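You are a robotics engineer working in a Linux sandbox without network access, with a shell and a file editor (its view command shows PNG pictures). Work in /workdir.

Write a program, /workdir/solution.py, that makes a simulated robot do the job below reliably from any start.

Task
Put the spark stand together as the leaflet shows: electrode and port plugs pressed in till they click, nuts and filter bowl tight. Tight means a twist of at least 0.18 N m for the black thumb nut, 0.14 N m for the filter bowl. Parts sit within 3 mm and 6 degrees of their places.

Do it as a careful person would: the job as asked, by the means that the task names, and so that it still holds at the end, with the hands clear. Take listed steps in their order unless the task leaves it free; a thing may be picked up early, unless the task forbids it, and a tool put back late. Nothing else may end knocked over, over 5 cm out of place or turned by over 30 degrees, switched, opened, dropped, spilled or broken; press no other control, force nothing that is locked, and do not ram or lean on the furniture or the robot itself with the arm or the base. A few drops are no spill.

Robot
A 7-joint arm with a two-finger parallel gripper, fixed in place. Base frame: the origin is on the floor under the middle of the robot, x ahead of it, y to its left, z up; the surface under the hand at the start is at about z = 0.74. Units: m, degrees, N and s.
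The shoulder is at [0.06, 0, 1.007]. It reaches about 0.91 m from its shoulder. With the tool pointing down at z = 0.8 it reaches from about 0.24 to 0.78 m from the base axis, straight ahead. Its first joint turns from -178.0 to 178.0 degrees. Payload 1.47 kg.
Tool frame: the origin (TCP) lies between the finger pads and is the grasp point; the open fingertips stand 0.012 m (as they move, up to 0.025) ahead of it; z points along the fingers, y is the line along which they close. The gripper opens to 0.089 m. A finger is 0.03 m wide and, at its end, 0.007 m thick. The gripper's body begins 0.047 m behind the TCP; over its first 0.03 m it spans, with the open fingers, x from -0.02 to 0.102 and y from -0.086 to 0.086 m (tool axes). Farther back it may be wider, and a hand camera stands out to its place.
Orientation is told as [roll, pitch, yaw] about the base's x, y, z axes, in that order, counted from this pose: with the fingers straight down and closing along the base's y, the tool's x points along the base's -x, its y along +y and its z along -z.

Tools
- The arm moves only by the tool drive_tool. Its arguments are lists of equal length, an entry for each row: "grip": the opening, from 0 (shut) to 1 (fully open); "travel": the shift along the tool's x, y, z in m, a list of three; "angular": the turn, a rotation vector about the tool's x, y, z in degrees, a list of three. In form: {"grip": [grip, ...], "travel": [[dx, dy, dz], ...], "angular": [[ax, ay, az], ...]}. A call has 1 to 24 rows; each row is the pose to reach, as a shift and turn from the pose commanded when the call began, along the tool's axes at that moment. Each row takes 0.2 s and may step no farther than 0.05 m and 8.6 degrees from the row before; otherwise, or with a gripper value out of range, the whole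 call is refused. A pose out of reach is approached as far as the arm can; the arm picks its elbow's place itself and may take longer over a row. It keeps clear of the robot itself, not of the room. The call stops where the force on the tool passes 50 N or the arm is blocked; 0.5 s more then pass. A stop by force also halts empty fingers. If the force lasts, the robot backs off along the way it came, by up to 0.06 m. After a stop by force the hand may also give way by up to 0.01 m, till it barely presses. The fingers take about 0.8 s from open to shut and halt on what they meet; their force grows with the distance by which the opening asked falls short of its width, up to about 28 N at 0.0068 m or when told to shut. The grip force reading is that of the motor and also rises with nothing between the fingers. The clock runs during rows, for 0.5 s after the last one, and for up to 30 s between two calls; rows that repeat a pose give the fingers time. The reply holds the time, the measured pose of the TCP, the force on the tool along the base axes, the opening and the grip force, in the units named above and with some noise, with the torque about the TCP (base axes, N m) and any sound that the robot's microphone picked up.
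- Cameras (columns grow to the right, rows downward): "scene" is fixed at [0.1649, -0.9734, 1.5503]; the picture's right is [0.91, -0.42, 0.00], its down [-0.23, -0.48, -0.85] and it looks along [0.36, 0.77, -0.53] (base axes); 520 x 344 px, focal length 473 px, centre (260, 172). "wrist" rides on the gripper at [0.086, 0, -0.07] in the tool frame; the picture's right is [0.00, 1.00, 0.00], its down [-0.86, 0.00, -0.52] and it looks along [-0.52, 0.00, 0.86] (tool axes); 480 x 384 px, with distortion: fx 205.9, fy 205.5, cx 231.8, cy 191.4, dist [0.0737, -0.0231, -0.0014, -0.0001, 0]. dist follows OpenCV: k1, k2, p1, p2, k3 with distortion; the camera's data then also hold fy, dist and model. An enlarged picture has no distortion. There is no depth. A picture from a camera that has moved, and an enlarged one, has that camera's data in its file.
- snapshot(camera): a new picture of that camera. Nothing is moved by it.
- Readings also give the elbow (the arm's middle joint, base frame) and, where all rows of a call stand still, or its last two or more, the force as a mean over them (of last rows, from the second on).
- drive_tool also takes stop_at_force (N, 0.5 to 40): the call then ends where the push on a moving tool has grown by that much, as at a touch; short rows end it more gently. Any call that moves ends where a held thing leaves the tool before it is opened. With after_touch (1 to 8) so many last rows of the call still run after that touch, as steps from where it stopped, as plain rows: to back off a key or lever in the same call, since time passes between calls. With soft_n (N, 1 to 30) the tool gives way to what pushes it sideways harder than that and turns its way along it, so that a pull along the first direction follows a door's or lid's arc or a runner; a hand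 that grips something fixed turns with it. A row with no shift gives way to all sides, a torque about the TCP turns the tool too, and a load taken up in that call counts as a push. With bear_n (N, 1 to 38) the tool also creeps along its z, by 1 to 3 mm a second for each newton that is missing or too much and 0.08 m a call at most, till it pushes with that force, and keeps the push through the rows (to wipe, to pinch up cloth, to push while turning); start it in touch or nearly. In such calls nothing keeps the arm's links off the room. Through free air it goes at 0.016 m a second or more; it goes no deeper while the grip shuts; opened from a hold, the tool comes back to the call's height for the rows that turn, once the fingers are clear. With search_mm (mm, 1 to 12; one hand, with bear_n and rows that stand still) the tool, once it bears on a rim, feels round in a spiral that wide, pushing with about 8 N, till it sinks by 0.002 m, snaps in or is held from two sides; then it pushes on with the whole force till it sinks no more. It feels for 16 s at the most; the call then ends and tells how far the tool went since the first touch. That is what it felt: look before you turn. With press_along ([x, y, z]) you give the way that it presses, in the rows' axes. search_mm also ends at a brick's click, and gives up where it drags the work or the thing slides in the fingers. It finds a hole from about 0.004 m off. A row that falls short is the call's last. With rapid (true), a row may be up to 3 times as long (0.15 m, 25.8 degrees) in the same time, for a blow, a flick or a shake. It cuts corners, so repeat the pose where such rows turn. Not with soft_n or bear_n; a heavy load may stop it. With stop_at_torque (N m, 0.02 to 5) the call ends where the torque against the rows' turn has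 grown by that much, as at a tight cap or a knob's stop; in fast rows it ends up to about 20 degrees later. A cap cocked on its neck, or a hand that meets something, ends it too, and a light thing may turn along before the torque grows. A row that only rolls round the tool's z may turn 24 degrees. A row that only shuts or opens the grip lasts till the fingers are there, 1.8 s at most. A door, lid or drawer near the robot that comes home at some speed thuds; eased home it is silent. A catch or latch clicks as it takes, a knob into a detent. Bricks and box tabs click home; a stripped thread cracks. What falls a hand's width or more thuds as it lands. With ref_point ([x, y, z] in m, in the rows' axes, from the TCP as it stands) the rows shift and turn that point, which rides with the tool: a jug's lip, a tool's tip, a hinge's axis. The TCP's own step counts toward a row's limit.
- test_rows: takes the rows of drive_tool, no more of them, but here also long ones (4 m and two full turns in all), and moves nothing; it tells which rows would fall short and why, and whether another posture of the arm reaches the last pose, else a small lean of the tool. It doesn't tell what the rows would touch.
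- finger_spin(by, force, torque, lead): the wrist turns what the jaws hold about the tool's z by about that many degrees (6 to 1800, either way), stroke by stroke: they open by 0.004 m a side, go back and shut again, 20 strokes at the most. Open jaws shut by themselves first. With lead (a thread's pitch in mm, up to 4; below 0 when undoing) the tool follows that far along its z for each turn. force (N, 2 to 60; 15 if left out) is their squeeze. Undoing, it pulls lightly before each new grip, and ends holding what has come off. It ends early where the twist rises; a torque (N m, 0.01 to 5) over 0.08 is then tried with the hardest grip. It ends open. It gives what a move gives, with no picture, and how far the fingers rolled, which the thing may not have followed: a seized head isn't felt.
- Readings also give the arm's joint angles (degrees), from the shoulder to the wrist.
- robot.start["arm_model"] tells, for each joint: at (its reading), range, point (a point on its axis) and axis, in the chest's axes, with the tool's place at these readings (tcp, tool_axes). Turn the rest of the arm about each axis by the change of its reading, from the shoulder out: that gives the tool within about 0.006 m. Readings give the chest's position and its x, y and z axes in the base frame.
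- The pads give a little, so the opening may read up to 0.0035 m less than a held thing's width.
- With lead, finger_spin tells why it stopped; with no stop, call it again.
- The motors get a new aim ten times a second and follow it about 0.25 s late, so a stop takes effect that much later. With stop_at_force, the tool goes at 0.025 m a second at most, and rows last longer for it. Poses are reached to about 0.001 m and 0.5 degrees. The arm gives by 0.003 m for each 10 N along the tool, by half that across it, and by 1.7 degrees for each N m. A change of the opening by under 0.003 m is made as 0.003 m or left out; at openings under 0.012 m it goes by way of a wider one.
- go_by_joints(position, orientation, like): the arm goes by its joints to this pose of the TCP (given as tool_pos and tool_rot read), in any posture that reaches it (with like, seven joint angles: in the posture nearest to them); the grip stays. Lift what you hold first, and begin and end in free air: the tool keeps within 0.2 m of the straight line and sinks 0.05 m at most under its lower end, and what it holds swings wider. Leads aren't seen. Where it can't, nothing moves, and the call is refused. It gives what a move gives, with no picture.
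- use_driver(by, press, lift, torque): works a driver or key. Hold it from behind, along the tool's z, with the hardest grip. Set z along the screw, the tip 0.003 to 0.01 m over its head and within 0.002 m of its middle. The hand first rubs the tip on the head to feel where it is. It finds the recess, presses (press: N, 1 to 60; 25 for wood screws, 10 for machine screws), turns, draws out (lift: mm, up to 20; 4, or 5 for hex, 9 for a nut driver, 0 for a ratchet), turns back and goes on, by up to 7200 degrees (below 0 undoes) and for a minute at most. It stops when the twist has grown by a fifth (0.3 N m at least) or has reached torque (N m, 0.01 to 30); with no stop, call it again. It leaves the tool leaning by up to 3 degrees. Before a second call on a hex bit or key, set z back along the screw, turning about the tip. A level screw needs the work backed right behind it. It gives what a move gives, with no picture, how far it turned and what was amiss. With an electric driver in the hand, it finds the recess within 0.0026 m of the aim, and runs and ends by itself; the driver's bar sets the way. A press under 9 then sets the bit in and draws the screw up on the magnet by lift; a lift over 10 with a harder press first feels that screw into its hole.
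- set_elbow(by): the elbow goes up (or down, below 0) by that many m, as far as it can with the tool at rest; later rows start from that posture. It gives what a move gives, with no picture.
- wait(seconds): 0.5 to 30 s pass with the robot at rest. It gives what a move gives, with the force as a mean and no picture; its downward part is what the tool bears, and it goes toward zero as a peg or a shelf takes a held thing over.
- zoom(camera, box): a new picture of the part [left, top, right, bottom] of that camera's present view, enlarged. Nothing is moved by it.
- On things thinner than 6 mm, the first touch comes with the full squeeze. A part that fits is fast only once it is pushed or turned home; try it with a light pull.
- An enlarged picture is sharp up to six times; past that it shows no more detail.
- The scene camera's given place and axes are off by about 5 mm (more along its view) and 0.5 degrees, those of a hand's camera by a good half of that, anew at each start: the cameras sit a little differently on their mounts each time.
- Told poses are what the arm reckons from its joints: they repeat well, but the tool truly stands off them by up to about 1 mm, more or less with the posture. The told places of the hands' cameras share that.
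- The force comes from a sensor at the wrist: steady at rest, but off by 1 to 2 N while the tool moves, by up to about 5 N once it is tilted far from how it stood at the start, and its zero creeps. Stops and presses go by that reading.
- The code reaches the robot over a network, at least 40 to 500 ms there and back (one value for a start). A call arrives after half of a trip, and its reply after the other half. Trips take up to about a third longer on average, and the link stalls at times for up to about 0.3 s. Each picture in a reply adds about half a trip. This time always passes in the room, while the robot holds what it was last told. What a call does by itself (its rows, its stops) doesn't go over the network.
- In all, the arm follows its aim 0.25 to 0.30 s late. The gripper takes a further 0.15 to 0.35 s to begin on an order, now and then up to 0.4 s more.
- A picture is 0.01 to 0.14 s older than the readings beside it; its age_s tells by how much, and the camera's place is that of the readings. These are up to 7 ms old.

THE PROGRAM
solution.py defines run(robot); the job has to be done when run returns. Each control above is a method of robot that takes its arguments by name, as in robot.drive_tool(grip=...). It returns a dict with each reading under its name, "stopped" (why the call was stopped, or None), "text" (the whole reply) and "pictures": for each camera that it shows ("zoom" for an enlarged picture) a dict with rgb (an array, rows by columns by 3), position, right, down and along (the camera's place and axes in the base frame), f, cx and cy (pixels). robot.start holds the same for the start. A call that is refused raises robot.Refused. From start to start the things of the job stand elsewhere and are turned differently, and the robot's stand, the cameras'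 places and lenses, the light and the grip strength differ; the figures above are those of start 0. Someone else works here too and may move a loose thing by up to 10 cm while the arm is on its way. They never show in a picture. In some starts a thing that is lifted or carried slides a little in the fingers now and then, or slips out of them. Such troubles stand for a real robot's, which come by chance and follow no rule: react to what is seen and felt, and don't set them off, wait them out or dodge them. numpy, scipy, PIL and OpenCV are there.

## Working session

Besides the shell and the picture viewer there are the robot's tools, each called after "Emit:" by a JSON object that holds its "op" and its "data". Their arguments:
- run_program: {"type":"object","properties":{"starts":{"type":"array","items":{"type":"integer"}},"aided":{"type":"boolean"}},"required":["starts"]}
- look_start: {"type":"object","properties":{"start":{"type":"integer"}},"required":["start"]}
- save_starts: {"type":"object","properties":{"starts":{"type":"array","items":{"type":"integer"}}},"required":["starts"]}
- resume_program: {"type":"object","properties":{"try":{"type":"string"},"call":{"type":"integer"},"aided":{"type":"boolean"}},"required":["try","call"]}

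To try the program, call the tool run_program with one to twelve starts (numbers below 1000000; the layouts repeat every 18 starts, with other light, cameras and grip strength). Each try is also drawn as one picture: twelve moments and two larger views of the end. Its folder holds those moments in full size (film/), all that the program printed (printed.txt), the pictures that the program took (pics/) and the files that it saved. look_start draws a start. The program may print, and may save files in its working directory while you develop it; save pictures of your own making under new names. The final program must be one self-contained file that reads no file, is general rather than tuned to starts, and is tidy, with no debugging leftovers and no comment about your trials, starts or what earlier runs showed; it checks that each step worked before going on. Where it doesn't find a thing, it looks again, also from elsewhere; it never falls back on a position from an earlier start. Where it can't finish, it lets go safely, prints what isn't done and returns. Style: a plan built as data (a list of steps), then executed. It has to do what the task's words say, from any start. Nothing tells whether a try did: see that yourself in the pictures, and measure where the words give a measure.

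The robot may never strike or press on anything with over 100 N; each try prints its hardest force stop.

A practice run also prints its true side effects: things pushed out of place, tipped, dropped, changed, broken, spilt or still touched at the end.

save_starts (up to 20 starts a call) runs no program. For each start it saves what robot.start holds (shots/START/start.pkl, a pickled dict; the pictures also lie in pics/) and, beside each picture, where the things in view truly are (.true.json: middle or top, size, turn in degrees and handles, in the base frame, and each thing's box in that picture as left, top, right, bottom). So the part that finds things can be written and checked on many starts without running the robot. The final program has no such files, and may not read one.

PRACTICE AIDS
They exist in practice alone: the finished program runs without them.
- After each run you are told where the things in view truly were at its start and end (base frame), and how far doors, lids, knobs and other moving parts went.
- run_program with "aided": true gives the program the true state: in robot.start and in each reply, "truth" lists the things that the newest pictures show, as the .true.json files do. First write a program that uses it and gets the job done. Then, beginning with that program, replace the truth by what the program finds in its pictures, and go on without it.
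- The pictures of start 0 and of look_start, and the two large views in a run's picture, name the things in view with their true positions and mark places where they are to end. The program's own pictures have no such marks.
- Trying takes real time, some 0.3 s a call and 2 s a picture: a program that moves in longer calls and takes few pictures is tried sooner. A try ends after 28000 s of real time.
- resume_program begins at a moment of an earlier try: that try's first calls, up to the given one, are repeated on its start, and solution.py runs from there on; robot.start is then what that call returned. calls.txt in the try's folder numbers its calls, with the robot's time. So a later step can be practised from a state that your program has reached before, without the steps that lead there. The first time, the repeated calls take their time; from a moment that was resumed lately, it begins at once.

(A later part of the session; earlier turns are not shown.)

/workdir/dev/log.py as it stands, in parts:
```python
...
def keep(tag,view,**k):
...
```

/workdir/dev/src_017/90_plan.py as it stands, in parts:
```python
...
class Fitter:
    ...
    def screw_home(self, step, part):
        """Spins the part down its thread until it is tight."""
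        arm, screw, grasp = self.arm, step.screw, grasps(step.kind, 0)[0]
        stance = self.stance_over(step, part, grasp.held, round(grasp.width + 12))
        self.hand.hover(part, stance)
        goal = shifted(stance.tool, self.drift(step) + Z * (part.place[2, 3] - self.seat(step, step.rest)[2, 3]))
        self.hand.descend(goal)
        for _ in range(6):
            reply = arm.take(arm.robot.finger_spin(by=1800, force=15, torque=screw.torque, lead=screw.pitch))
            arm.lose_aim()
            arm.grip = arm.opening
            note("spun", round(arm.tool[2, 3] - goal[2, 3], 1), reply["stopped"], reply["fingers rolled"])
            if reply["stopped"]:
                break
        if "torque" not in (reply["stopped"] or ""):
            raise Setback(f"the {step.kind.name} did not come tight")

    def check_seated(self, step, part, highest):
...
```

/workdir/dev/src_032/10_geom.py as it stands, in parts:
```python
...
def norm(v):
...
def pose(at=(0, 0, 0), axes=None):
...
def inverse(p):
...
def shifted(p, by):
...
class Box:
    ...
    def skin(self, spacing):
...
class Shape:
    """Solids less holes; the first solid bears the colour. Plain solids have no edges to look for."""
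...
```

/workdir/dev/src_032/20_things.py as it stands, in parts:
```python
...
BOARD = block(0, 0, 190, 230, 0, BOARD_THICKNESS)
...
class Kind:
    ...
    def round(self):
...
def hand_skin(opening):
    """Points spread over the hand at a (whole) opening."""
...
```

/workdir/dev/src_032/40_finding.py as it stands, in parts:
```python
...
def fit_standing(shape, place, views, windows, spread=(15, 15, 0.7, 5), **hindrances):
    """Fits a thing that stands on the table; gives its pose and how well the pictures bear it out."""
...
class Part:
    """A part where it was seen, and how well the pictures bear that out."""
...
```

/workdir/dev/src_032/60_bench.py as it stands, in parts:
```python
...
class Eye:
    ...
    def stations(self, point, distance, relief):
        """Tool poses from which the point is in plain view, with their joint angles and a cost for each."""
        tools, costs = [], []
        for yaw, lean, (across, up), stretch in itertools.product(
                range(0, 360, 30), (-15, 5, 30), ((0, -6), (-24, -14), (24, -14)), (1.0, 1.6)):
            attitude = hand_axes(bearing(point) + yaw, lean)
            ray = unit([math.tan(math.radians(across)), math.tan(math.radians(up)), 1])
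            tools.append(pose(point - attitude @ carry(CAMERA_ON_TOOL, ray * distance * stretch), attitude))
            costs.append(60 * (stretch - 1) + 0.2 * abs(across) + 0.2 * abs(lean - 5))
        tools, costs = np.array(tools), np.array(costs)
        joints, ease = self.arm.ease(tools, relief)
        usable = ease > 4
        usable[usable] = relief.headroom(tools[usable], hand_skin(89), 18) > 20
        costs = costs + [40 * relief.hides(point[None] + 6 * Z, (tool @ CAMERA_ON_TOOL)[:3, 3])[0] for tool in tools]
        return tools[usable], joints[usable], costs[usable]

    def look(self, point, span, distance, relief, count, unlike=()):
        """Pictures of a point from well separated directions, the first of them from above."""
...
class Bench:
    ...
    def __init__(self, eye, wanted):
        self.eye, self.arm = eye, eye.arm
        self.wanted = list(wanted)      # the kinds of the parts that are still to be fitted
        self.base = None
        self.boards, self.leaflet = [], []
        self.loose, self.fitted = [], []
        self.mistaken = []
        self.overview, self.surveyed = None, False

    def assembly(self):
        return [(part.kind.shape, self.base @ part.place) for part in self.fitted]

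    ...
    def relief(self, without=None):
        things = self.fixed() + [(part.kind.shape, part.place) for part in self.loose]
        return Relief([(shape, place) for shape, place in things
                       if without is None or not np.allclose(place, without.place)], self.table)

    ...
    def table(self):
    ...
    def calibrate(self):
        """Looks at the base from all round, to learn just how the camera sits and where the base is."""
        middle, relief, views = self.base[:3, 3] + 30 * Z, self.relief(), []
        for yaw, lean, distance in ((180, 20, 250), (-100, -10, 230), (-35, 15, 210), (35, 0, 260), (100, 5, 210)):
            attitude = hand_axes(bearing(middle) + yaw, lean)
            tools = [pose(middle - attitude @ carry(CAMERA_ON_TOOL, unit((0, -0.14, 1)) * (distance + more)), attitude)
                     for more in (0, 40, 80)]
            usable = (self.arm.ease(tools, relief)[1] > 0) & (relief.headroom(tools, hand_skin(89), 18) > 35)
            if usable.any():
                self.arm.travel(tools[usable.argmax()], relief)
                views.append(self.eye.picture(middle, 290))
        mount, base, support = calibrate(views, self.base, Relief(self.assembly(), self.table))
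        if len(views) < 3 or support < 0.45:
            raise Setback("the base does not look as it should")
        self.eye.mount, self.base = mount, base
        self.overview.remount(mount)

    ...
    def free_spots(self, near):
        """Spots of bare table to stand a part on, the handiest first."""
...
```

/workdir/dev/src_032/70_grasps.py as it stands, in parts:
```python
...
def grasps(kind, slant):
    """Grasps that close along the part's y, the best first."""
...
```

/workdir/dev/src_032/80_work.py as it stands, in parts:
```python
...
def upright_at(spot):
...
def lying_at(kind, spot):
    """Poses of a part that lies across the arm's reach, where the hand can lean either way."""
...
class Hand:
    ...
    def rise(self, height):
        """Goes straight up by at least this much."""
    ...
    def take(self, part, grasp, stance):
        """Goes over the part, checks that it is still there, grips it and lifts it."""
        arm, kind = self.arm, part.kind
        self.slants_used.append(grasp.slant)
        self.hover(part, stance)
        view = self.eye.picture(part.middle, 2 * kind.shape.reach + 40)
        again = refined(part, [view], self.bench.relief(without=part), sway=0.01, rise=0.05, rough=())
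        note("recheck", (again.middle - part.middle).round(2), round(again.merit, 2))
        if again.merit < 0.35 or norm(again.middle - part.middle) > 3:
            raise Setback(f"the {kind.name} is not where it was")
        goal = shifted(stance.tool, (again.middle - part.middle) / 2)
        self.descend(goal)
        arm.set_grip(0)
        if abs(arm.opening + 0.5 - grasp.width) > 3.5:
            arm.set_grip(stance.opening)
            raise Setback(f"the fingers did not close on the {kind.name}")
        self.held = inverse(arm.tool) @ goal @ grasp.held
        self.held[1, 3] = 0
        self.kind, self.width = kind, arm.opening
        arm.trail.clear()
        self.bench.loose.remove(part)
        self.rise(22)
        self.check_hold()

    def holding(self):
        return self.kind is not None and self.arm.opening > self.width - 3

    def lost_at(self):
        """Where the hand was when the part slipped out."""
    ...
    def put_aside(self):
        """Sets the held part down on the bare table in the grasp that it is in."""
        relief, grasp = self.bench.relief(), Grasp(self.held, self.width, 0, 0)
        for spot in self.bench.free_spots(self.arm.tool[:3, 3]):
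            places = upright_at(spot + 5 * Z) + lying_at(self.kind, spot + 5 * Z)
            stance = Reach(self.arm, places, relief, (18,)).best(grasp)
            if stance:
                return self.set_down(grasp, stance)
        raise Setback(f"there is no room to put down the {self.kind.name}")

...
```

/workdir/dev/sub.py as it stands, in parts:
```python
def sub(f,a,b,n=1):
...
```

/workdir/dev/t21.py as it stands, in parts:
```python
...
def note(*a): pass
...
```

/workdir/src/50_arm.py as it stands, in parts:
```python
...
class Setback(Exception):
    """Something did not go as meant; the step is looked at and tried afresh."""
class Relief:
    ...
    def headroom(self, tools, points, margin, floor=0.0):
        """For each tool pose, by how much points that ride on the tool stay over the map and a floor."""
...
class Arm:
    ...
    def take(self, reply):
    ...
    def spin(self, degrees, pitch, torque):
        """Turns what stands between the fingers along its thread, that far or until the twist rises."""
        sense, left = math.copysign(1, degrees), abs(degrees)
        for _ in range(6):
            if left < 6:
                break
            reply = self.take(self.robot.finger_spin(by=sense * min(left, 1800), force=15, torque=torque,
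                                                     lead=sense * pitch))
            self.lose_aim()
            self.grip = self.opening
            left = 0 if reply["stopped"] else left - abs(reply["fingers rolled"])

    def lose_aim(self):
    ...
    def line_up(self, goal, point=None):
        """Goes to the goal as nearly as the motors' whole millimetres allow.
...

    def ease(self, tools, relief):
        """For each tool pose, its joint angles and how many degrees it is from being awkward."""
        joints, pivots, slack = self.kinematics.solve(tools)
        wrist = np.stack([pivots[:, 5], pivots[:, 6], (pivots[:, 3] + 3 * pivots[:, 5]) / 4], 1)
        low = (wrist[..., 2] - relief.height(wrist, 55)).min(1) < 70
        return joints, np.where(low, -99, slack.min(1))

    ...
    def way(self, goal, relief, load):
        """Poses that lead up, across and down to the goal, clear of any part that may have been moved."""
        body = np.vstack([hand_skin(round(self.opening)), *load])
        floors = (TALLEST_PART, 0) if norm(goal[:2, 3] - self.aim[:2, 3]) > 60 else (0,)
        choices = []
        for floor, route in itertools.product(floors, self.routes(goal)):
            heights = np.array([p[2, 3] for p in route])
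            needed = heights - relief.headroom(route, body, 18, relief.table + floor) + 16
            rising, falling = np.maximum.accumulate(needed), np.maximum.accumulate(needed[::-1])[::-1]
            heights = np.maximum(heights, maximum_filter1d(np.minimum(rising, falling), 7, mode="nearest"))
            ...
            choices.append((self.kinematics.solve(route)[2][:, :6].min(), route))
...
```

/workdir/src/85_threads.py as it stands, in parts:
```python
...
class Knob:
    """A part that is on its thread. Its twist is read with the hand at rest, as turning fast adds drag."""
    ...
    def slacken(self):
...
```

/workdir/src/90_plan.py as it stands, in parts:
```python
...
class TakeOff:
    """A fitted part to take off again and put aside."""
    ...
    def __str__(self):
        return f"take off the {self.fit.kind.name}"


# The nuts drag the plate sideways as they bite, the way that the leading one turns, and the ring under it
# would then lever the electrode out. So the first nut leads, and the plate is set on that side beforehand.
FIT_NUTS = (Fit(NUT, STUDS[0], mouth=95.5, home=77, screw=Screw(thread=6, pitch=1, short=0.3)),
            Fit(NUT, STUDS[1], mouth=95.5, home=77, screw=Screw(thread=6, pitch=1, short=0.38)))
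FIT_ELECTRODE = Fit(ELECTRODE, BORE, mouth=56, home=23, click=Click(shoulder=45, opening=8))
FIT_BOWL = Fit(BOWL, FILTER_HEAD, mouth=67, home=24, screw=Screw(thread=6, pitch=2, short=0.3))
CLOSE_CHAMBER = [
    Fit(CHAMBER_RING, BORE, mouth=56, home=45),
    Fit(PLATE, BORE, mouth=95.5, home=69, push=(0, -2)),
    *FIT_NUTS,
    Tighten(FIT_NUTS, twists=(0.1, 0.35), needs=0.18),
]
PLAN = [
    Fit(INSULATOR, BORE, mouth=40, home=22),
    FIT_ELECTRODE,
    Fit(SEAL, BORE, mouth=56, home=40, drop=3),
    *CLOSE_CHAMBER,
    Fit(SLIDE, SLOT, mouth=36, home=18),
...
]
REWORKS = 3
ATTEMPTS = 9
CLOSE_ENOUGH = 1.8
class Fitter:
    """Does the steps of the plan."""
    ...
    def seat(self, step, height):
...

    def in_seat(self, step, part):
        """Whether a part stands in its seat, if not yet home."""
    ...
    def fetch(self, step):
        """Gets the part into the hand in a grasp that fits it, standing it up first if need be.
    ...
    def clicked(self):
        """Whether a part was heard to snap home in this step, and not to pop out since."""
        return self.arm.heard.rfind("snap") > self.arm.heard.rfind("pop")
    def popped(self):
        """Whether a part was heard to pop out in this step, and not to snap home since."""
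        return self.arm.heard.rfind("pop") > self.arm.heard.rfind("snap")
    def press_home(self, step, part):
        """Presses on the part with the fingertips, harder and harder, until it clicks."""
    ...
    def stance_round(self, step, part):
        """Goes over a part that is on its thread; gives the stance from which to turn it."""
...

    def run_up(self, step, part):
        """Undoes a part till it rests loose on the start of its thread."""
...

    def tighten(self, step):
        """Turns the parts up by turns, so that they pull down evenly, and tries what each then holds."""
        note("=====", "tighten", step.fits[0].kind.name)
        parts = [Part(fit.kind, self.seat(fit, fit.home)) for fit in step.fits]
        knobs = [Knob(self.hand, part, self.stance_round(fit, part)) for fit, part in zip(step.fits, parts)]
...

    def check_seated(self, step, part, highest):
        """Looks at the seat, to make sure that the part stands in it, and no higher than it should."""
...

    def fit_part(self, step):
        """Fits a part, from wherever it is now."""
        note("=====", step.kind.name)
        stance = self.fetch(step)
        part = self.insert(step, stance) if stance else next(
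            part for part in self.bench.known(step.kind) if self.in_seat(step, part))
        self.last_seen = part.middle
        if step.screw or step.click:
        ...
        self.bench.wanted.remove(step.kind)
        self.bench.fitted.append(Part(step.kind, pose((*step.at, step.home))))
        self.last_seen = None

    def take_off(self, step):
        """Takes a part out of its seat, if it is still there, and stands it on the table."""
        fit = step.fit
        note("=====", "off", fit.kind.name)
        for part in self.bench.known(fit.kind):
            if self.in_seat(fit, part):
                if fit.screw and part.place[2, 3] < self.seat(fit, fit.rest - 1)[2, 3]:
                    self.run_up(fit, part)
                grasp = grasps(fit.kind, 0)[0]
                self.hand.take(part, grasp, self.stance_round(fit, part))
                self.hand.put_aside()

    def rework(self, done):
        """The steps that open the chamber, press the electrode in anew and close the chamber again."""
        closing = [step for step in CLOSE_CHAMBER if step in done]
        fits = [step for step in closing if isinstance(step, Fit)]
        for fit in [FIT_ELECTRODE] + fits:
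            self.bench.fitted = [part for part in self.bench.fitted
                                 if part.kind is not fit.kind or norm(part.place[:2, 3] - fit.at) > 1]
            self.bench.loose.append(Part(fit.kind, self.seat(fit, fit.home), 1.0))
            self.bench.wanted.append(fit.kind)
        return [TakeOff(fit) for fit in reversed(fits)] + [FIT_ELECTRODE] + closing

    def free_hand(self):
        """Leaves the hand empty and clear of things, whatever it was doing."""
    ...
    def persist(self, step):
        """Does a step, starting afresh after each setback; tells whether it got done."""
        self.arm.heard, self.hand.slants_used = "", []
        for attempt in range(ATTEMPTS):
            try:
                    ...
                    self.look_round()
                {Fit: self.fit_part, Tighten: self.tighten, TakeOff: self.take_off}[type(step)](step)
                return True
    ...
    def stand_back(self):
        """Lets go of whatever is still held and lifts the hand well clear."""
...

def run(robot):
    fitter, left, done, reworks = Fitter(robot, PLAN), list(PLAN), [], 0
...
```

```bash
cd /workdir; ls runs | tail -12; grep -n -A60 'FORCED' runs/040_start50/log.txt | cut -c1-330 | head -90
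```

```text
038_start37
039_start36
040_start36
040_start37
040_start50
040_start51
040_start52
040_start53
040_start54
040_start55
040_start56
040_start57
598:# FORCED
599-# ===== off black thumb nut
600-499 1084.6 drive {'n': 4, 'g': 40.0, 'd': [-0.0, -0.2, 14.9]} -> [525.7, 66.4, 870.8] [0.0, -0.2, -165.4] F[0.39, -0.16, 0.39] T[0.0, 0.06, 0.01] o40.3 g0.0 q[11, 7, -3, 125, 0, 48, -7] 
601-500 zoom {'camera': 'wrist', 'box': [91.151, 93.047, 371.789, 317.557]}
602-# base [-0.1  0.1 -0.1] -0.04 0.57
603-501 1086.6 drive {'n': 5, 'g': 40.0, 'd': [-0.0, -0.2, 0.2]} -> [525.8, 66.6, 869.9] [0.0, -0.2, -165.4] F[0.14, -0.26, 0.33] T[0.04, 0.01, 0.01] o40.3 g0.1 q[11, 8, -3, 125, 0, 48, -7] 
604-502 1088.7 drive {'n': 7, 'g': 40.0, 'd': [-0.0, -0.0, 25.0], 'stop_at_force': 6} -> [526.3, 67.0, 844.9] [0.0, -0.1, -164.9] F[0.7, -0.1, 0.2] T[0.01, 0.1, 0.01] o40.3 g0.0 q[11, 10, -2, 126, 1, 44, -7] 
605-503 1089.9 drive {'n': 3, 'g': 40.0, 'd': [0.0, 0.0, 0.0]} -> [526.3, 67.0, 844.9] [0.0, -0.1, -164.9] F[0.56, -0.17, 0.42] T[0.0, 0.07, 0.01] o40.3 g0.0 q[11, 10, -2, 126, 1, 44, -7] 
606-504 1091.6 drive {'n': 2, 'g': 0.0, 'd': [0.0, 0.0, 0.0]} -> [525.9, 66.8, 845.0] [0.0, -0.1, -165.0] F[0.2, -0.03, 0.81] T[-0.03, -0.01, -0.06] o26.3 g27.9 q[11, 10, -2, 126, 1, 44, -7] 
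607-505 1093.0 drive {'n': 4, 'g': 0.0, 'd': [0.0, 0.0, 0.0], 'soft_n': 1} -> [525.9, 66.9, 844.9] [0.2, -0.1, -165.3] F[0.49, -0.16, 0.71] T[0.08, 0.1, -0.07] o26.3 g27.9 q[11, 10, -2, 126, 0, 44, -7] 
608-506 1094.2 drive {'n': 3, 'g': 0.0, 'd': [0.0, 0.0, 0.0]} -> [525.9, 66.9, 844.9] [0.3, -0.1, -157.7] F[0.47, 0.19, 0.76] T[-0.11, -0.05, -0.26] o26.3 g27.8 q[10, 10, -2, 126, 0, 44, -14] 
609-507 1095.5 drive {'n': 3, 'g': 0.0, 'd': [0.0, 0.0, 0.0]} -> [525.8, 66.9, 844.9] [0.5, -0.1, -149.6] F[0.62, -0.11, 0.41] T[0.16, 0.29, -0.25] o26.3 g28.0 q[9, 10, -1, 126, 0, 44, -22] 
610-508 1096.7 drive {'n': 3, 'g': 0.0, 'd': [0.0, 0.0, 0.0]} -> [525.8, 66.8, 844.9] [0.4, -0.1, -141.3] F[0.14, -0.21, 0.83] T[0.01, -0.06, -0.1] o26.3 g28.2 q[9, 10, 0, 127, 0, 43, -30] 
611-509 1098.0 drive {'n': 3, 'g': 0.0, 'd': [0.0, 0.0, 0.0]} -> [525.9, 66.8, 844.9] [0.3, -0.1, -133.3] F[0.3, -0.02, 0.8] T[0.07, 0.14, -0.24] o26.3 g28.4 q[8, 10, 0, 127, -1, 43, -38] 
612-510 1099.2 drive {'n': 3, 'g': 0.0, 'd': [0.0, 0.0, 0.0]} -> [525.9, 66.8, 844.9] [0.3, -0.1, -125.6] F[0.08, -0.28, 0.57] T[0.05, 0.13, -0.17] o26.3 g27.2 q[7, 10, 1, 127, -1, 43, -46] 
613-511 1100.5 drive {'n': 3, 'g': 0.0, 'd': [0.0, 0.0, 0.0]} -> [525.9, 66.7, 844.9] [0.3, -0.1, -117.3] F[0.35, 0.18, 1.2] T[-0.03, 0.13, -0.09] o26.3 g27.4 q[6, 10, 2, 127, -1, 43, -54] 
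614-512 1101.7 drive {'n': 3, 'g': 0.0, 'd': [0.0, 0.0, 0.0]} -> [525.9, 66.8, 845.0] [0.4, -0.4, -109.3] F[0.25, -0.26, 0.97] T[0.02, 0.01, -0.1] o26.3 g28.6 q[6, 10, 3, 127, -1, 43, -61] {'heard': 'pop'}
615-513 1103.0 drive {'n': 3, 'g': 0.0, 'd': [0.0, 0.0, 0.0]} -> [525.9, 66.8, 845.0] [0.4, -0.3, -101.2] F[0.55, -0.02, 0.69] T[-0.02, 0.07, -0.06] o26.3 g28.5 q[5, 10, 4, 127, -2, 43, -69] {'heard': 'snap'}
616-514 1104.2 drive {'n': 3, 'g': 0.0, 'd': [0.0, 0.0, 0.0]} -> [525.9, 66.8, 845.0] [0.4, -0.3, -93.1] F[0.34, 0.03, 0.59] T[0.05, -0.02, -0.04] o26.3 g28.4 q[4, 10, 4, 127, -2, 43, -77] 
617-515 1105.4 drive {'n': 3, 'g': 0.0, 'd': [0.0, 0.0, 0.0]} -> [525.9, 66.7, 845.0] [0.4, -0.3, -85.3] F[0.13, -0.16, 0.48] T[0.05, 0.02, -0.1] o26.3 g27.5 q[3, 10, 5, 127, -2, 43, -85] 
618-516 1106.7 drive {'n': 3, 'g': 0.0, 'd': [0.0, 0.0, 0.0]} -> [526.0, 66.7, 845.0] [0.2, -0.3, -77.4] F[-0.11, -0.22, 0.65] T[0.12, -0.09, -0.09] o26.3 g27.3 q[3, 10, 6, 127, -2, 43, -93] 
619-517 1108.3 drive {'n': 2, 'g': 40.0, 'd': [0.0, 0.0, 0.0]} -> [526.0, 66.7, 845.0] [0.2, -0.3, -76.9] F[0.25, -0.27, 0.54] T[0.02, 0.04, 0.01] o40.3 g0.1 q[3, 10, 6, 127, -2, 43, -93] 
620-518 1111.8 drive {'n': 14, 'g': 40.0, 'd': [-0.2, -0.3, -0.3]} -> [525.7, 66.5, 845.5] [0.3, 0.4, -165.1] F[0.04, -0.21, 0.73] T[-0.04, 0.0, 0.01] o40.3 g0.2 q[10, 10, -2, 127, 0, 43, -7] 
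621-519 1177.5 finge {'by': -1800.0, 'force': 15, 'torque': 0.5, 'lead': -1.0} -> [526.1, 66.8, 847.9] [0.9, -0.1, -14.5] F[0.1, -0.39, 0.4] T[0.05, 0.08, 0.01] o40.0 g0.1 q[-8, 10, 16, 127, -3, 43, -156] {'fingers rolled': -870.0, 'strokes': 6}
622-520 1251.4 finge {'by': -1650.0, 'force': 15, 'torque': 0.5, 'lead': -1.0} -> [525.8, 66.8, 849.9] [0.3, 0.3, -14.0] F[0.38, -0.56, 0.83] T[0.07, 0.05, 0.01] o39.2 g0.0 q[-9, 10, 17, 126, -4, 45, -155] {'fingers rolled': -900.0, 'strokes': 6}
623-521 1310.4 finge {'by': -750.0, 'force': 15, 'torque': 0.5, 'lead': -1.0} -> [526.0, 66.8, 856.5] [-0.4, 0.3, -13.7] F[0.3, -0.8, -0.2] T[0.11, 0.05, 0.01] o26.0 g28.1 q[-9, 9, 18, 125, -4, 46, -155] {'stopped': 'it has come off its thread and is still held', 'fingers rolled': -720.0, 'strokes': 5}
624-522 1311.9 drive {'n': 2, 'g': 40.0, 'd': [0.0, 0.0, 0.0]} -> [526.0, 66.8, 856.5] [-0.4, 0.3, -13.7] F[0.29, -0.76, 0.24] T[0.09, 0.06, 0.01] o40.3 g0.0 q[-9, 9, 18, 125, -4, 46, -155] 
625-523 1317.4 drive {'n': 24, 'g': 40.0, 'd': [0.3, -0.4, -19.9]} -> [525.6, 66.0, 876.2] [-0.1, 0.0, -165.0] F[0.1, -0.6, 0.6] T[0.08, 0.03, 0.01] o40.3 g0.1 q[0, 7, 8, 125, -1, 48, -6] 
626-524 1318.2 drive {'n': 1, 'g': 40.0, 'd': [0.0, 0.0, 0.0]} -> [525.7, 66.0, 876.4] [-0.1, 0.1, -164.9] F[0.25, -0.34, 0.67] T[0.02, 0.05, 0.01] o40.3 g0.0 q[0, 7, 8, 125, -1, 48, -6] 
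627-525 zoom {'camera': 'wrist', 'box': [95.109, 92.562, 367.092, 310.149]}
628-# base [-0.   0.5 -0.1] -0.04 0.56
629-526 1320.3 drive {'n': 5, 'g': 40.0, 'd': [0.3, -1.0, -0.0]} -> [525.8, 67.5, 876.6] [-0.1, 0.0, -165.4] F[0.58, -0.5, 0.69] T[0.04, 0.09, 0.0] o40.3 g0.1 q[0, 7, 8, 125, -1, 49, -6] 
630-527 zoom {'camera': 'wrist', 'box': [184.04, 172.868, 282.037, 251.266]}
631-# recheck [-0.05  0.26  0.  ] 0.84
632-528 1322.6 drive {'n': 7, 'g': 40.0, 'd': [-0.1, 0.1, 25.3], 'stop_at_force': 6} -> [525.6, 67.3, 851.2] [-0.1, 0.0, -165.4] F[0.2, -0.4, 0.1] T[0.05, 0.05, 0.01] o40.3 g0.0 q[0, 9, 8, 126, -2, 44, -5] 
633-529 1323.8 drive {'n': 3, 'g': 40.0, 'd': [0.0, 0.0, 0.0]} -> [525.7, 67.2, 851.5] [-0.1, 0.0, -165.4] F[0.35, -0.55, 0.28] T[0.07, 0.04, 0.01] o40.3 g0.0 q[0, 9, 8, 126, -2, 44, -5] 
634-530 1325.3 drive {'n': 2, 'g': 0.0, 'd': [0.0, 0.0, 0.0]} -> [525.8, 66.8, 851.5] [0.0, 0.0, -165.4] F[0.43, -1.16, 0.41] T[0.07, 0.06, 0.01] o28.0 g28.2 q[0, 9, 8, 126, -2, 44, -5] 
635-531 1326.5 drive {'n': 3, 'g': 0.0, 'd': [0.0, 0.0, -22.0]} -> [526.2, 68.1, 874.1] [0.3, 0.1, -165.2] F[0.91, -0.86, -5.34] T[0.09, 0.05, 0.01] o0.0 g21.3 q[0, 7, 8, 125, -2, 48, -5] {'stopped': 'stopped in row 3: the held thing left the tool; the commanded pose is now the measured one'}
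636-# SETBACK the black thumb nut slipped out
637-532 1327.8 drive {'n': 3, 'g': 0.0, 'd': [0.1, 0.2, -30.0]} -> [526.5, 68.0, 904.1] [0.3, 0.0, -165.3] F[-0.03, -0.56, 0.79] T[0.04, 0.09, 0.0] o0.0 g21.0 q[0, 4, 8, 122, -1, 53, -6] 
638-# ===== off black thumb nut
639-# ===== off black thumb nut
640-533 1329.7 drive {'n': 6, 'g': 40.0, 'd': [68.3, 40.8, 33.9]} -> [603.0, 45.8, 870.6] [0.1, 0.1, -179.9] F[0.49, -0.42, 0.37] T[0.08, 0.09, 0.01] o40.0 g0.0 q[0, 20, 5, 108, -2, 52, 6] 
641-534 zoom {'camera': 'wrist', 'box': [91.487, 93.687, 372.047, 318.135]}
642-# base [-1.2  0.3 -0.1] -0.0 0.46
643-535 1331.7 drive {'n': 5, 'g': 40.0, 'd': [-1.3, -0.3, 0.1]} -> [601.8, 46.1, 870.9] [0.1, 0.2, 179.6] F[0.25, -0.46, 0.35] T[0.13, -0.02, 0.0] o40.0 g0.1 q[0, 20, 5, 108, -2, 52, 7] 
644-536 1333.8 drive {'n': 7, 'g': 40.0, 'd': [-0.0, 0.0, 25.3], 'stop_at_force': 6} -> [601.4, 46.1, 845.3] [0.1, 0.2, 179.6] F[0.1, -0.2, 0.3] T[0.01, 0.02, 0.01] o40.0 g0.0 q[0, 22, 5, 109, -3, 49, 7] 
645-537 1335.0 drive {'n': 3, 'g': 40.0, 'd': [0.0, 0.0, 0.0]} -> [601.5, 46.1, 845.6] [0.1, 0.2, 179.6] F[0.13, -0.19, 0.42] T[0.02, 0.02, 0.01] o40.0 g0.1 q[0, 22, 5, 109, -3, 49, 7] 
646-538 1336.5 drive {'n': 2, 'g': 0.0, 'd': [0.0, 0.0, 0.0]} -> [601.4, 46.0, 845.6] [-0.1, 0.0, 179.7] F[0.17, -0.27, 0.57] T[0.0, 0.05, 0.01] o26.9 g27.7 q[0, 22, 5, 109, -2, 49, 7] 
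647-539 1337.9 drive {'n': 4, 'g': 0.0, 'd': [0.0, 0.0, 0.0], 'soft_n': 1} -> [601.4, 46.0, 845.6] [-0.1, 0.0, 179.7] F[-0.18, 0.18, 0.57] T[-0.03, 0.09, 0.03] o26.9 g27.9 q[0, 22, 5, 109, -2, 49, 7] 
648-540 1339.2 drive {'n': 3, 'g': 0.0, 'd': [0.0, 0.0, 0.0]} -> [601.7, 45.9, 845.6] [-0.1, 0.0, -172.2] F[0.36, -0.05, 0.73] T[0.09, 0.05, 0.01] o26.0 g27.9 q[-1, 22, 6, 109, -3, 49, -1] 
649-541 1340.4 drive {'n': 3, 'g': 0.0, 'd': [0.0, 0.0, 0.0]} -> [601.7, 45.9, 845.7] [-0.1, 0.1, -164.4] F[0.64, 0.05, 0.56] T[0.04, 0.07, 0.01] o26.0 g27.9 q[-2, 22, 8, 109, -4, 49, -8] 
650-542 1341.7 drive {'n': 3, 'g': 0.0, 'd': [0.0, 0.0, 0.0]} -> [601.7, 45.9, 845.7] [-0.1, 0.1, -156.3] F[0.45, -0.94, 0.59] T[0.09, 0.04, -0.01] o26.0 g27.6 q[-3, 22, 9, 109, -4, 49, -16] 
651-543 1342.9 drive {'n': 3, 'g': 0.0, 'd': [0.0, 0.0, 0.0]} -> [601.7, 45.8, 845.7] [-0.1, 0.1, -148.2] F[0.47, -0.12, 0.26] T[0.01, 0.03, 0.03] o26.0 g27.6 q[-4, 22, 10, 109, -5, 49, -24] 
652-544 1344.2 drive {'n': 3, 'g': 0.0, 'd': [0.0, 0.0, 0.0]} -> [601.7, 45.8, 845.7] [-0.1, 0.1, -140.0] F[0.31, -0.46, 0.35] T[0.08, 0.03, 0.03] o26.0 g27.9 q[-6, 22, 11, 109, -6, 49, -31] 
653-545 1345.4 drive {'n': 3, 'g': 0.0, 'd': [0.0, 0.0, 0.0]} -> [601.8, 45.8, 845.7] [-0.1, 0.1, -132.3] F[0.43, -1.03, 0.49] T[0.06, 0.07, 0.03] o26.0 g28.4 q[-7, 22, 12, 109, -6, 49, -39] 
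654-546 1346.7 drive {'n': 3, 'g': 0.0, 'd': [0.0, 0.0, 0.0]} -> [601.8, 45.8, 845.8] [-0.1, 0.1, -124.1] F[0.5, -0.26, 0.52] T[0.02, 0.09, 0.02] o26.0 g28.2 q[-8, 23, 14, 109, -7, 49, -46] 
655-547 1347.9 drive {'n': 3, 'g': 0.0, 'd': [0.0, 0.0, 0.0]} -> [601.8, 45.8, 845.8] [-0.1, 0.1, -116.4] F[0.66, -0.63, 0.58] T[0.12, 0.08, 0.02] o26.0 g27.4 q[-9, 23, 15, 109, -7, 49, -54] 
656-548 1349.2 drive {'n': 3, 'g': 0.0, 'd': [0.0, 0.0, 0.0]} -> [601.9, 45.7, 845.8] [-0.1, 0.1, -108.1] F[0.77, -0.31, 0.29] T[-0.03, 0.1, 0.03] o26.0 g28.0 q[-10, 23, 16, 109, -8, 49, -62] 
657-549 1350.4 drive {'n': 3, 'g': 0.0, 'd': [0.0, 0.0, 0.0]} -> [601.9, 45.7, 845.8] [-0.1, 0.1, -100.2] F[0.49, -0.47, 0.77] T[0.03, 0.11, 0.04] o26.0 g27.7 q[-11, 23, 18, 109, -9, 50, -69] 
658-550 1351.7 drive {'n': 3, 'g': 0.0, 'd': [0.0, 0.0, 0.0]} -> [602.1, 45.6, 845.6] [-0.1, 0.1, -92.0] F[0.3, -0.43, 0.69] T[0.05, 0.03, 0.01] o26.0 g27.9 q[-12, 23, 19, 109, -10, 50, -77] 
```

```bash
cd /workdir; cat src/20_things.py; sed -n '/^def find_boards/,/^def find_leaflet/p' src/40_finding.py
```

```text
# ---------------------------------------------------------------------------
# What the things look like. Each has its origin under its middle, z up.
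# ---------------------------------------------------------------------------

TABLE_HEIGHT = 740.0
BORE, STUDS, SLOT, FILTER_HEAD = (-52, 12), ((-92, 12), (-12, 12)), (30, 22), (88, 24)
PORT_IN, PORT_OUT = (32, -40), (92, -40)

BASE = Shape(
    [block(*BORE, 107.6, 57.6, 16, 40), block(*SLOT, 17.7, 41.5, 16, 36.1),
     Lathe([(23.7, 16), (23.7, 23.9), (15.2, 23.9), (15.2, 31.3), (4.45, 31.3), (4.45, 41.7), (3.5, 43.2)],
           (*FILTER_HEAD, 0)),
     *[Lathe([(4.35, 40), (4.35, 68.4), (2.9, 68.4), (2.9, 94.4), (2.3, 95.3)], (*at, 0)) for at in STUDS],
     *[rod(9, 16, 28.2, *at) for at in (PORT_IN, PORT_OUT)],
     *[block(at[0], -58, 40.1, 9.15, 16.4, 16.4) for at in (PORT_IN, PORT_OUT)],
     block(-52, -43, 100.3, 12.4, 16.4, 16.4)],
    holes=[rod(15.2, 22.3, 40, *BORE), block(*SLOT, 8.6, 32.5, 16, 36.1),
           *[Lathe([(4.1, 16), (4.1, 27.3), (5.0, 28.2)], (*at, 0)) for at in (PORT_IN, PORT_OUT)]],
    plain=[block(0, 0, 250, 140, 0, 16)])

BOARD_THICKNESS = 10.0
BOARD = block(0, 0, 190, 230, 0, BOARD_THICKNESS)
CHAMBER_BOARD = Shape([BOARD, Lathe([(16, 10), (16, 14), (11, 14), (11, 28)], (50, -75, 0))],
                      holes=[rod(6.3, 14, 28, 50, -75)],
                      plain=[rod(18, 10, 20, 45, -5), block(0, 72, 80, 30, 10, 20)])
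ARGON_BOARD = Shape([BOARD, rod(12, 10, 22, 12, -75), rod(12, 10, 22, 67, -75)],
                    holes=[rod(4.7, 10, 22, 12, -75), rod(4.7, 10, 22, 67, -75)],
                    plain=[block(43, 0, 6, 24, 10, 20), block(57, 0, 6, 24, 10, 20)])

SHEET_SIZE, SHEET_SLOPE = (420.0, 297.0), 63.0
LEAFLET = Shape([Box((-210, y, 0), (210, y + 9, (y + 9) * math.tan(math.radians(SHEET_SLOPE))))
                 for y in range(0, 135, 9)] + [Box((-210, 135, 0), (210, 195, 10))])


@dataclass(frozen=True, eq=False)
class Kind:
    """A kind of loose part."""

    name: str
    shape: Shape
    colour: str
    widths: tuple           # across its x and y where it is gripped; one value if it is round
    waist: tuple            # the heights between which it can be gripped
    tip: float              # where the fingertips best end when it is taken from above
    either_end: bool = False

    @property
    def round(self):
        return len(self.widths) == 1

    @property
    def height(self):
        return float(self.shape.points[:, 2].max())


def bore(radius, height, flare, depth):
    return Lathe([(radius + flare, 0), (radius, depth), (radius, height - depth), (radius + flare, height)])


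PLUG_SHAPE = Shape([Lathe([(3, 0), (4, 1), (4, 10), (9, 10), (9, 27), (8, 28)])])
INSULATOR = Kind("ceramic insulator",
                 Shape([Lathe([(13.9, 0), (15, 1.6), (15, 32.4), (13.9, 34)])], [bore(6.2, 34, 1.0, 1.8)]),
                 "white", (30,), (2, 32), 20, either_end=True)
ELECTRODE = Kind("brass electrode",
                 Shape([rod(5.9, 0, 45), Lathe([(3, 45), (3, 47.6), (0.75, 51)])]),
                 "brass", (12,), (2, 45), 35)
SEAL = Kind("sealing ring", Shape([rod(25, 0, 5)], [bore(15.5, 5, 0.85, 0.9)]),
            "black", (50,), (0, 5), -1.8, either_end=True)
CHAMBER_RING = Kind("copper chamber ring", Shape([rod(20.9, 0, 24)], [bore(15.4, 24, 1.0, 1.0)]),
                    "copper", (42,), (0, 24), 6, either_end=True)
PLATE = Kind("sample table plate",
             Shape([block(0, 0, 105.8, 51.8, 0, 8)], [rod(6.7, 0, 8), rod(3.4, 0, 8, -40), rod(3.4, 0, 8, 40)]),
             "white", (106, 52), (0, 8), -7, either_end=True)
NUT = Kind("black thumb nut",
           Shape([Lathe([(8.5, 0), (8.5, 5), (13.6, 5.5), (13.6, 14.2), (13, 15)])], [rod(3.3, 0, 15)]),
           "black", (27.5,), (5, 15), 3)
SLIDE = Kind("window slide", Shape([block(0, 0, 7.9, 31.9, 0, 42)]), "yellow", (8, 32), (0, 42), 24)
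CARTRIDGE = Kind("filter cartridge", Shape([rod(11.9, 0, 36)], [rod(4.7, 0, 36)]),
                 "white", (23.5,), (0, 36), 14, either_end=True)
BOWL = Kind("filter bowl", Shape([Lathe([(21, 0), (21, 49), (17, 53)])], [rod(17, 0, 48)]),
            "green", (42,), (0, 49), 27)
BLUE_PLUG = Kind("blue port plug", PLUG_SHAPE, "blue", (18,), (10, 28), 12)
RED_PLUG = Kind("red port plug", PLUG_SHAPE, "red", (18,), (10, 28), 12)

TALLEST_PART = 65.0
SLIDE_WINDOW = 13.0

FULL_OPENING = 88.9
PAD_WIDTH, PAD_LENGTH = 30.0, 37.0
CAMERA_ON_TOOL = pose((86, 0, -70), np.array([[0, -0.8556, -0.5176], [1, 0, 0], [0, -0.5176, 0.8556]]))


def fingertip(opening):
    """How far the fingertips stand ahead of the TCP: their links swing forward as they close."""
    return math.sqrt(55.0 ** 2 - (opening / 2 - 9) ** 2) - 30.0


def finger_boxes(opening):
    tip, inner = fingertip(opening), opening / 2
    spans = [(16, 7, tip - 40, tip), (12, 13, tip - 45, tip - 12), (13, 22, tip - 50, tip - 31),
             (13, 33, tip - 65, tip - 45), (13, 42, tip - 80, tip - 54)]
    return [Box((-half, min(side * inner, side * (inner + thick)), back),
                (half, max(side * inner, side * (inner + thick)), front))
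            for half, thick, back, front in spans for side in (-1, 1)]


HAND_BODY = [Box((-24, -52, -85), (24, 52, -47)), Box((-40, -55, -150), (40, 55, -85)),
             Box((-60, -22, -140), (-36, 22, -82))]
CAMERA_BODY = [Box((70, -15, -100), (103, 15, -61)), Box((30, -6, -135), (85, 6, -90))]


@functools.lru_cache(maxsize=None)
def hand_skin(opening):
    """Points spread over the hand at a (whole) opening."""
    return np.vstack([box.skin(4.0 if i < 4 else 7.0) for i, box in enumerate(finger_boxes(opening))]
                     + [box.skin(9.0) for box in HAND_BODY + CAMERA_BODY])
def find_boards(view, close_up):
    """Shapes and poses of the boards; close_up takes an enlarged picture of a point."""
    boards = []
    for score, rough in find_slabs(view, ("wood",), (190, 230), BOARD_THICKNESS, 2):
        if score > 0.3:
            views = [view, close_up(rough[:3, 3], 400)]
            level, _ = fit_standing(Shape([BOARD]), rough, views, (10, 6, 4, 2))
            choices = [(shape, place) for shape in (CHAMBER_BOARD, ARGON_BOARD) for place in either_way(level)]
            boards.append(max(choices, key=lambda choice: fit_standing(
                Shape(choice[0].solids[1:], choice[0].holes), choice[1], views[1:], (4, 3, 2), (3, 3, 0.5, 1))[1]))
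    return boards


def find_leaflet(view):
```

```bash
cd /workdir; cp -r src dev/src_040; cat > /tmp/p1.py <<'EOF'
exec(open('dev/sub.py').read())
# 1 collision
sub('60_bench.py','usable[usable] = relief.headroom(tools[usable], hand_skin(89), 18) > 20','usable[usable] = relief.headroom(tools[usable], self.arm.skin(), 18) > 20')
sub('60_bench.py','relief.headroom(tools, hand_skin(89), 18) > 35','relief.headroom(tools, self.arm.skin(), 18) > 35')
sub('50_arm.py','body = np.vstack([hand_skin(round(self.opening)), *load])','body = np.vstack([self.skin(), *load])')
sub('50_arm.py','''    def ease(self, tools, relief):''','''    def skin(self):
        """Points on the hand, with the fingers both as they are and as they are told to be."""
        return np.vstack([hand_skin(opening) for opening in {round(self.opening), round(self.grip)}])

    def ease(self, tools, relief):''')
# 2 boards
sub('40_finding.py','''            level, _ = fit_standing(Shape([BOARD]), rough, views, (10, 6, 4, 2))
''','''            starts = [shifted(rough, (x, y, 0)) for x in (-7, 0, 7) for y in (-7, 0, 7)]
            level, _ = max((fit_standing(Shape([BOARD]), start, views, (5, 3, 2)) for start in starts),
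                           key=lambda found: found[1])
''')
# 3 put aside
sub('80_work.py','''        for spot in self.bench.free_spots(self.arm.tool[:3, 3]):
            places = upright_at(spot + 5 * Z) + lying_at(self.kind, spot + 5 * Z)
''','''        for drop, spot in itertools.product((5, 11), self.bench.free_spots(self.arm.tool[:3, 3])):
            places = upright_at(spot + drop * Z) + lying_at(self.kind, spot + drop * Z)
''')
# 4 rework
sub('80_work.py','''        self.held = inverse(arm.tool) @ goal @ grasp.held
        self.held[1, 3] = 0
        self.kind, self.width = kind, arm.opening
        arm.trail.clear()
        self.bench.loose.remove(part)
        self.rise(22)
''','''        held = inverse(arm.tool) @ goal @ grasp.held
        held[1, 3] = 0
        self.lift(part, held)

    def lift(self, part, held):
        """Lifts a part that the fingers have closed on."""
        self.kind, self.held, self.width = part.kind, held, self.arm.opening
        self.arm.grip = 0
        self.arm.trail.clear()
        self.bench.loose = [other for other in self.bench.loose if other is not part]
        self.rise(22)
''')
sub('50_arm.py','''        """Turns what stands between the fingers along its thread, that far or until the twist rises."""''','''        """Turns what stands between the fingers along its thread; tells why it stopped early, if it did."""''')
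sub('50_arm.py','''            left = 0 if reply["stopped"] else left - abs(reply["fingers rolled"])
''','''            if reply["stopped"]:
                return reply["stopped"]
            left -= abs(reply["fingers rolled"])
        return ""
''')
sub('60_bench.py','self.loose, self.fitted = [], []','self.loose, self.fitted = [], {}')
sub('60_bench.py','for part in self.fitted]','for part in self.fitted.values()]')
sub('60_bench.py','''                       if without is None or not np.allclose(place, without.place)], self.table)''','''                       if without is None or shape is not without.kind.shape
                       or norm(place[:3, 3] - without.place[:3, 3]) > 12], self.table)''')
s=open('src/90_plan.py').read()
a=s.index('    def run_up('); b=s.index('    def tighten(')
s=s[:a]+'''    def run_off(self, step, part, stance):
        """Undoes a part till it comes off its thread, and keeps hold of it."""
        screw = step.screw
        Knob(self.hand, part, stance).slacken()
        self.arm.line_up(stance.tool)
        if "come off" not in self.arm.spin(-360 * (screw.thread + 3) / screw.pitch, screw.pitch, torque=0.5):
            raise Setback(f"the {step.kind.name} would not come off its thread")

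'''+s[b:]
a=s.index('    def check_seated('); b=s.index('    def fit_part(')
s=s[:a]+'''    def seen_in_seat(self, step, part):
        """Looks whether the part is in its seat, and if so, how high it stands there."""
        self.hand.rise(20)
        top = self.seat(step, step.home + step.kind.height)[:3, 3]
        views = self.eye.look(top, 2 * step.kind.shape.reach + 50, 150, self.bench.relief(), 2)
        for view in views:
            keep("seat", view, kind=step.kind.name, base=self.bench.base)
        fits = [fit_standing(step.kind.shape, self.seat(step, height), views, (1.6, 1.1, 0.8, 0.6),
                             (0.5, 0.5, 2, 0.5), cover=self.bench.relief(without=part))
                for height in np.arange(step.home, step.rest + 5, 2.0)]
        place, support = max(fits, key=lambda found: found[1])
        note("seat", (inverse(self.seat(step, step.home)) @ place)[:3, 3].round(1), round(support, 2))
        if support > 0.45:
            part.place = place
        return support > 0.45

    def check_seated(self, step, part, highest):
        """Makes sure that the part stands in its seat, and no higher than it should."""
        if not (self.seen_in_seat(step, part) and step.home - 2.5 < part.place[2, 3] - self.bench.table < highest):
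            raise Setback(f"the {step.kind.name} does not sit right in its place")

'''+s[b:]
a=s.index('    def take_off('); b=s.index('    def free_hand(')
s=s[:a]+'''    def take_off(self, step):
        """Takes a part out of its seat, if it is still there, and stands it on the table."""
        fit, hand, part = step.fit, self.hand, self.at_home(step.fit)
        note("=====", "off", fit.kind.name)
        if self.seen_in_seat(fit, part):
            grasp, stance = grasps(fit.kind, 0)[0], self.stance_round(fit, part)
            if fit.screw:
                self.run_off(fit, part, stance)
                hand.lift(part, grasp.held)
            else:
                hand.take(part, grasp, stance)
            hand.rise(fit.mouth - fit.home)
            hand.put_aside()
        del self.bench.fitted[fit]
        self.bench.wanted.append(fit.kind)

    def press_again(self, step):
        note("=====", "again", step.fit.kind.name)
        part = self.at_home(step.fit)
        self.press_home(step.fit, part)
        self.check_seated(step.fit, part, step.fit.home + 2.2)

'''+s[b:]
a=s.index('def run(robot)')
s=s[:a]+'''def rework(done):
    """The steps that open the chamber as far as it is closed, press the electrode in anew and close it again."""
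    closing = [step for step in CLOSE_CHAMBER if step in done]
    return [TakeOff(step) for step in reversed(closing) if isinstance(step, Fit)] + [RESEAT_ELECTRODE] + closing


def run(robot):
    fitter, left, done, reworks = Fitter(robot, PLAN), list(PLAN), [], 0
    while left and reworks <= REWORKS and fitter.persist(left[0]):
        done.append(left.pop(0))
        print("Done:", done[-1])
        if fitter.popped() and RESEAT_ELECTRODE not in left:
            print("The electrode was heard to pop out.")
            left = rework(done) + left
            done, reworks = [step for step in done if step not in left], reworks + 1
    fitter.stand_back()
    if left:
        print("Not done:", ", ".join(map(str, left)))
'''
open('src/90_plan.py','w').write(s)
sub('90_plan.py','''        return f"take off the {self.fit.kind.name}"
''','''        return f"take off the {self.fit.kind.name}"


@dataclass(frozen=True)
class PressAgain:
    """A fitted part that has popped out, to press home once more."""

    fit: Fit

    def __str__(self):
        return f"press the {self.fit.kind.name} home again"
''')
sub('90_plan.py','''REWORKS = 3
''','''RESEAT_ELECTRODE = PressAgain(FIT_ELECTRODE)
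REWORKS = 3
''')
sub('90_plan.py','''    def in_seat(self, step, part):''','''    def at_home(self, step):
        return Part(step.kind, self.seat(step, step.home))

    def in_seat(self, step, part):''')
sub('90_plan.py','parts = [Part(fit.kind, self.seat(fit, fit.home)) for fit in step.fits]','parts = [self.at_home(fit) for fit in step.fits]')
sub('90_plan.py','''"""Whether a part was heard to snap home in this step, and not to pop out since."""''','''"""Whether the last part that clicks in was heard to snap home, and not to pop out since."""''')
sub('90_plan.py','''"""Whether a part was heard to pop out in this step, and not to snap home since."""''','''"""Whether it was heard to pop out, and not to snap home since."""''')
sub('90_plan.py','''        stance = self.fetch(step)
        part =''','''        stance = self.fetch(step)
        if stance and step.click:
            self.arm.heard = ""
        part =''')
sub('90_plan.py','self.bench.fitted.append(Part(step.kind, pose((*step.at, step.home))))','self.bench.fitted[step] = Part(step.kind, pose((*step.at, step.home)))')
sub('90_plan.py','''        self.arm.heard, self.hand.slants_used = "", []
''','''        actions = {Fit: self.fit_part, Tighten: self.tighten, TakeOff: self.take_off, PressAgain: self.press_again}
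        self.hand.slants_used = []
''')
sub('90_plan.py','{Fit: self.fit_part, Tighten: self.tighten, TakeOff: self.take_off}[type(step)](step)','actions[type(step)](step)')
EOF
python3 /tmp/p1.py; grep -n "without" src/*.py; sed -n '/^class Part/,/^def /p' src/*.py | head -40; cat dev/st.sh; cat dev/bump.py
```

```text
src/60_bench.py:88:    def relief(self, without=None):
src/60_bench.py:91:                       if without is None or shape is not without.kind.shape
src/60_bench.py:92:                       or norm(place[:3, 3] - without.place[:3, 3]) > 12], self.table)
src/60_bench.py:180:        floor, cover = self.floor(), self.relief(without=part)
src/80_work.py:69:        again = refined(part, [view], self.bench.relief(without=part), sway=0.01, rise=0.05, rough=())
src/90_plan.py:147:            relief = self.bench.relief(without=part)
src/90_plan.py:227:        relief = self.bench.relief(without=part)
src/90_plan.py:313:                             (0.5, 0.5, 2, 0.5), cover=self.bench.relief(without=part))
class Part:
    """A part where it was seen, and how well the pictures bear that out."""

    kind: Kind
    place: np.ndarray
    merit: float = 0.0

    @property
    def middle(self):
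        return carry(self.place, self.kind.shape.middle)

    @property
    def tilt(self):
        return angle_between(self.place[:3, 2], Z)


@functools.lru_cache(maxsize=None)
def attitudes(kind):
# notes of the steps of a try that had a setback:  st.sh 016_start5 [width] [max]
grep '^#' /workdir/runs/$1/log.txt | sed -E 's/^# //; s/ +/ /g; s/\[ /[/g; s/ \]/]/g; s/the twist at the wrist rose to the torque asked for/tight/; s/; the commanded pose.*//; s/the arm was stopped on its way://; s/(recheck|miss) .*//' | grep . | tr '\n' ';' | sed 's/=====/\n/g' | grep -E "${4:-SETBACK}" | cut -c1-${2:-600} | head -${3:-12}
import re,sys,glob,numpy as np
for d in sorted(sum((glob.glob('runs/%s_start*'%r) for r in sys.argv[1:]),[])):
    step='';out=[];prev=''
    for l in open(d+'/log.txt'):
        if l.startswith('# ====='): step=l[8:].strip()[:12]
        if 'FORCED' in l: break
        m=re.search(r" drive \{'n': (\d+), 'g': ([\d.]+), 'd': (\[[^\]]*\])\} -> .* F(\[[^\]]*\]) .* o([\d.]+) g([-\d.]+)",l)
        if m:
            F=np.array(eval(m.group(4))); g=float(m.group(2)); gf=float(m.group(6))
            if g>0 and (np.linalg.norm(F)>5.5 or gf>1.0) : out.append(f"{l.split()[0]}:{step}:F{np.linalg.norm(F):.0f}g{gf:.0f}")
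    print(d[5:],len(out),' '.join(out[:6]))
```

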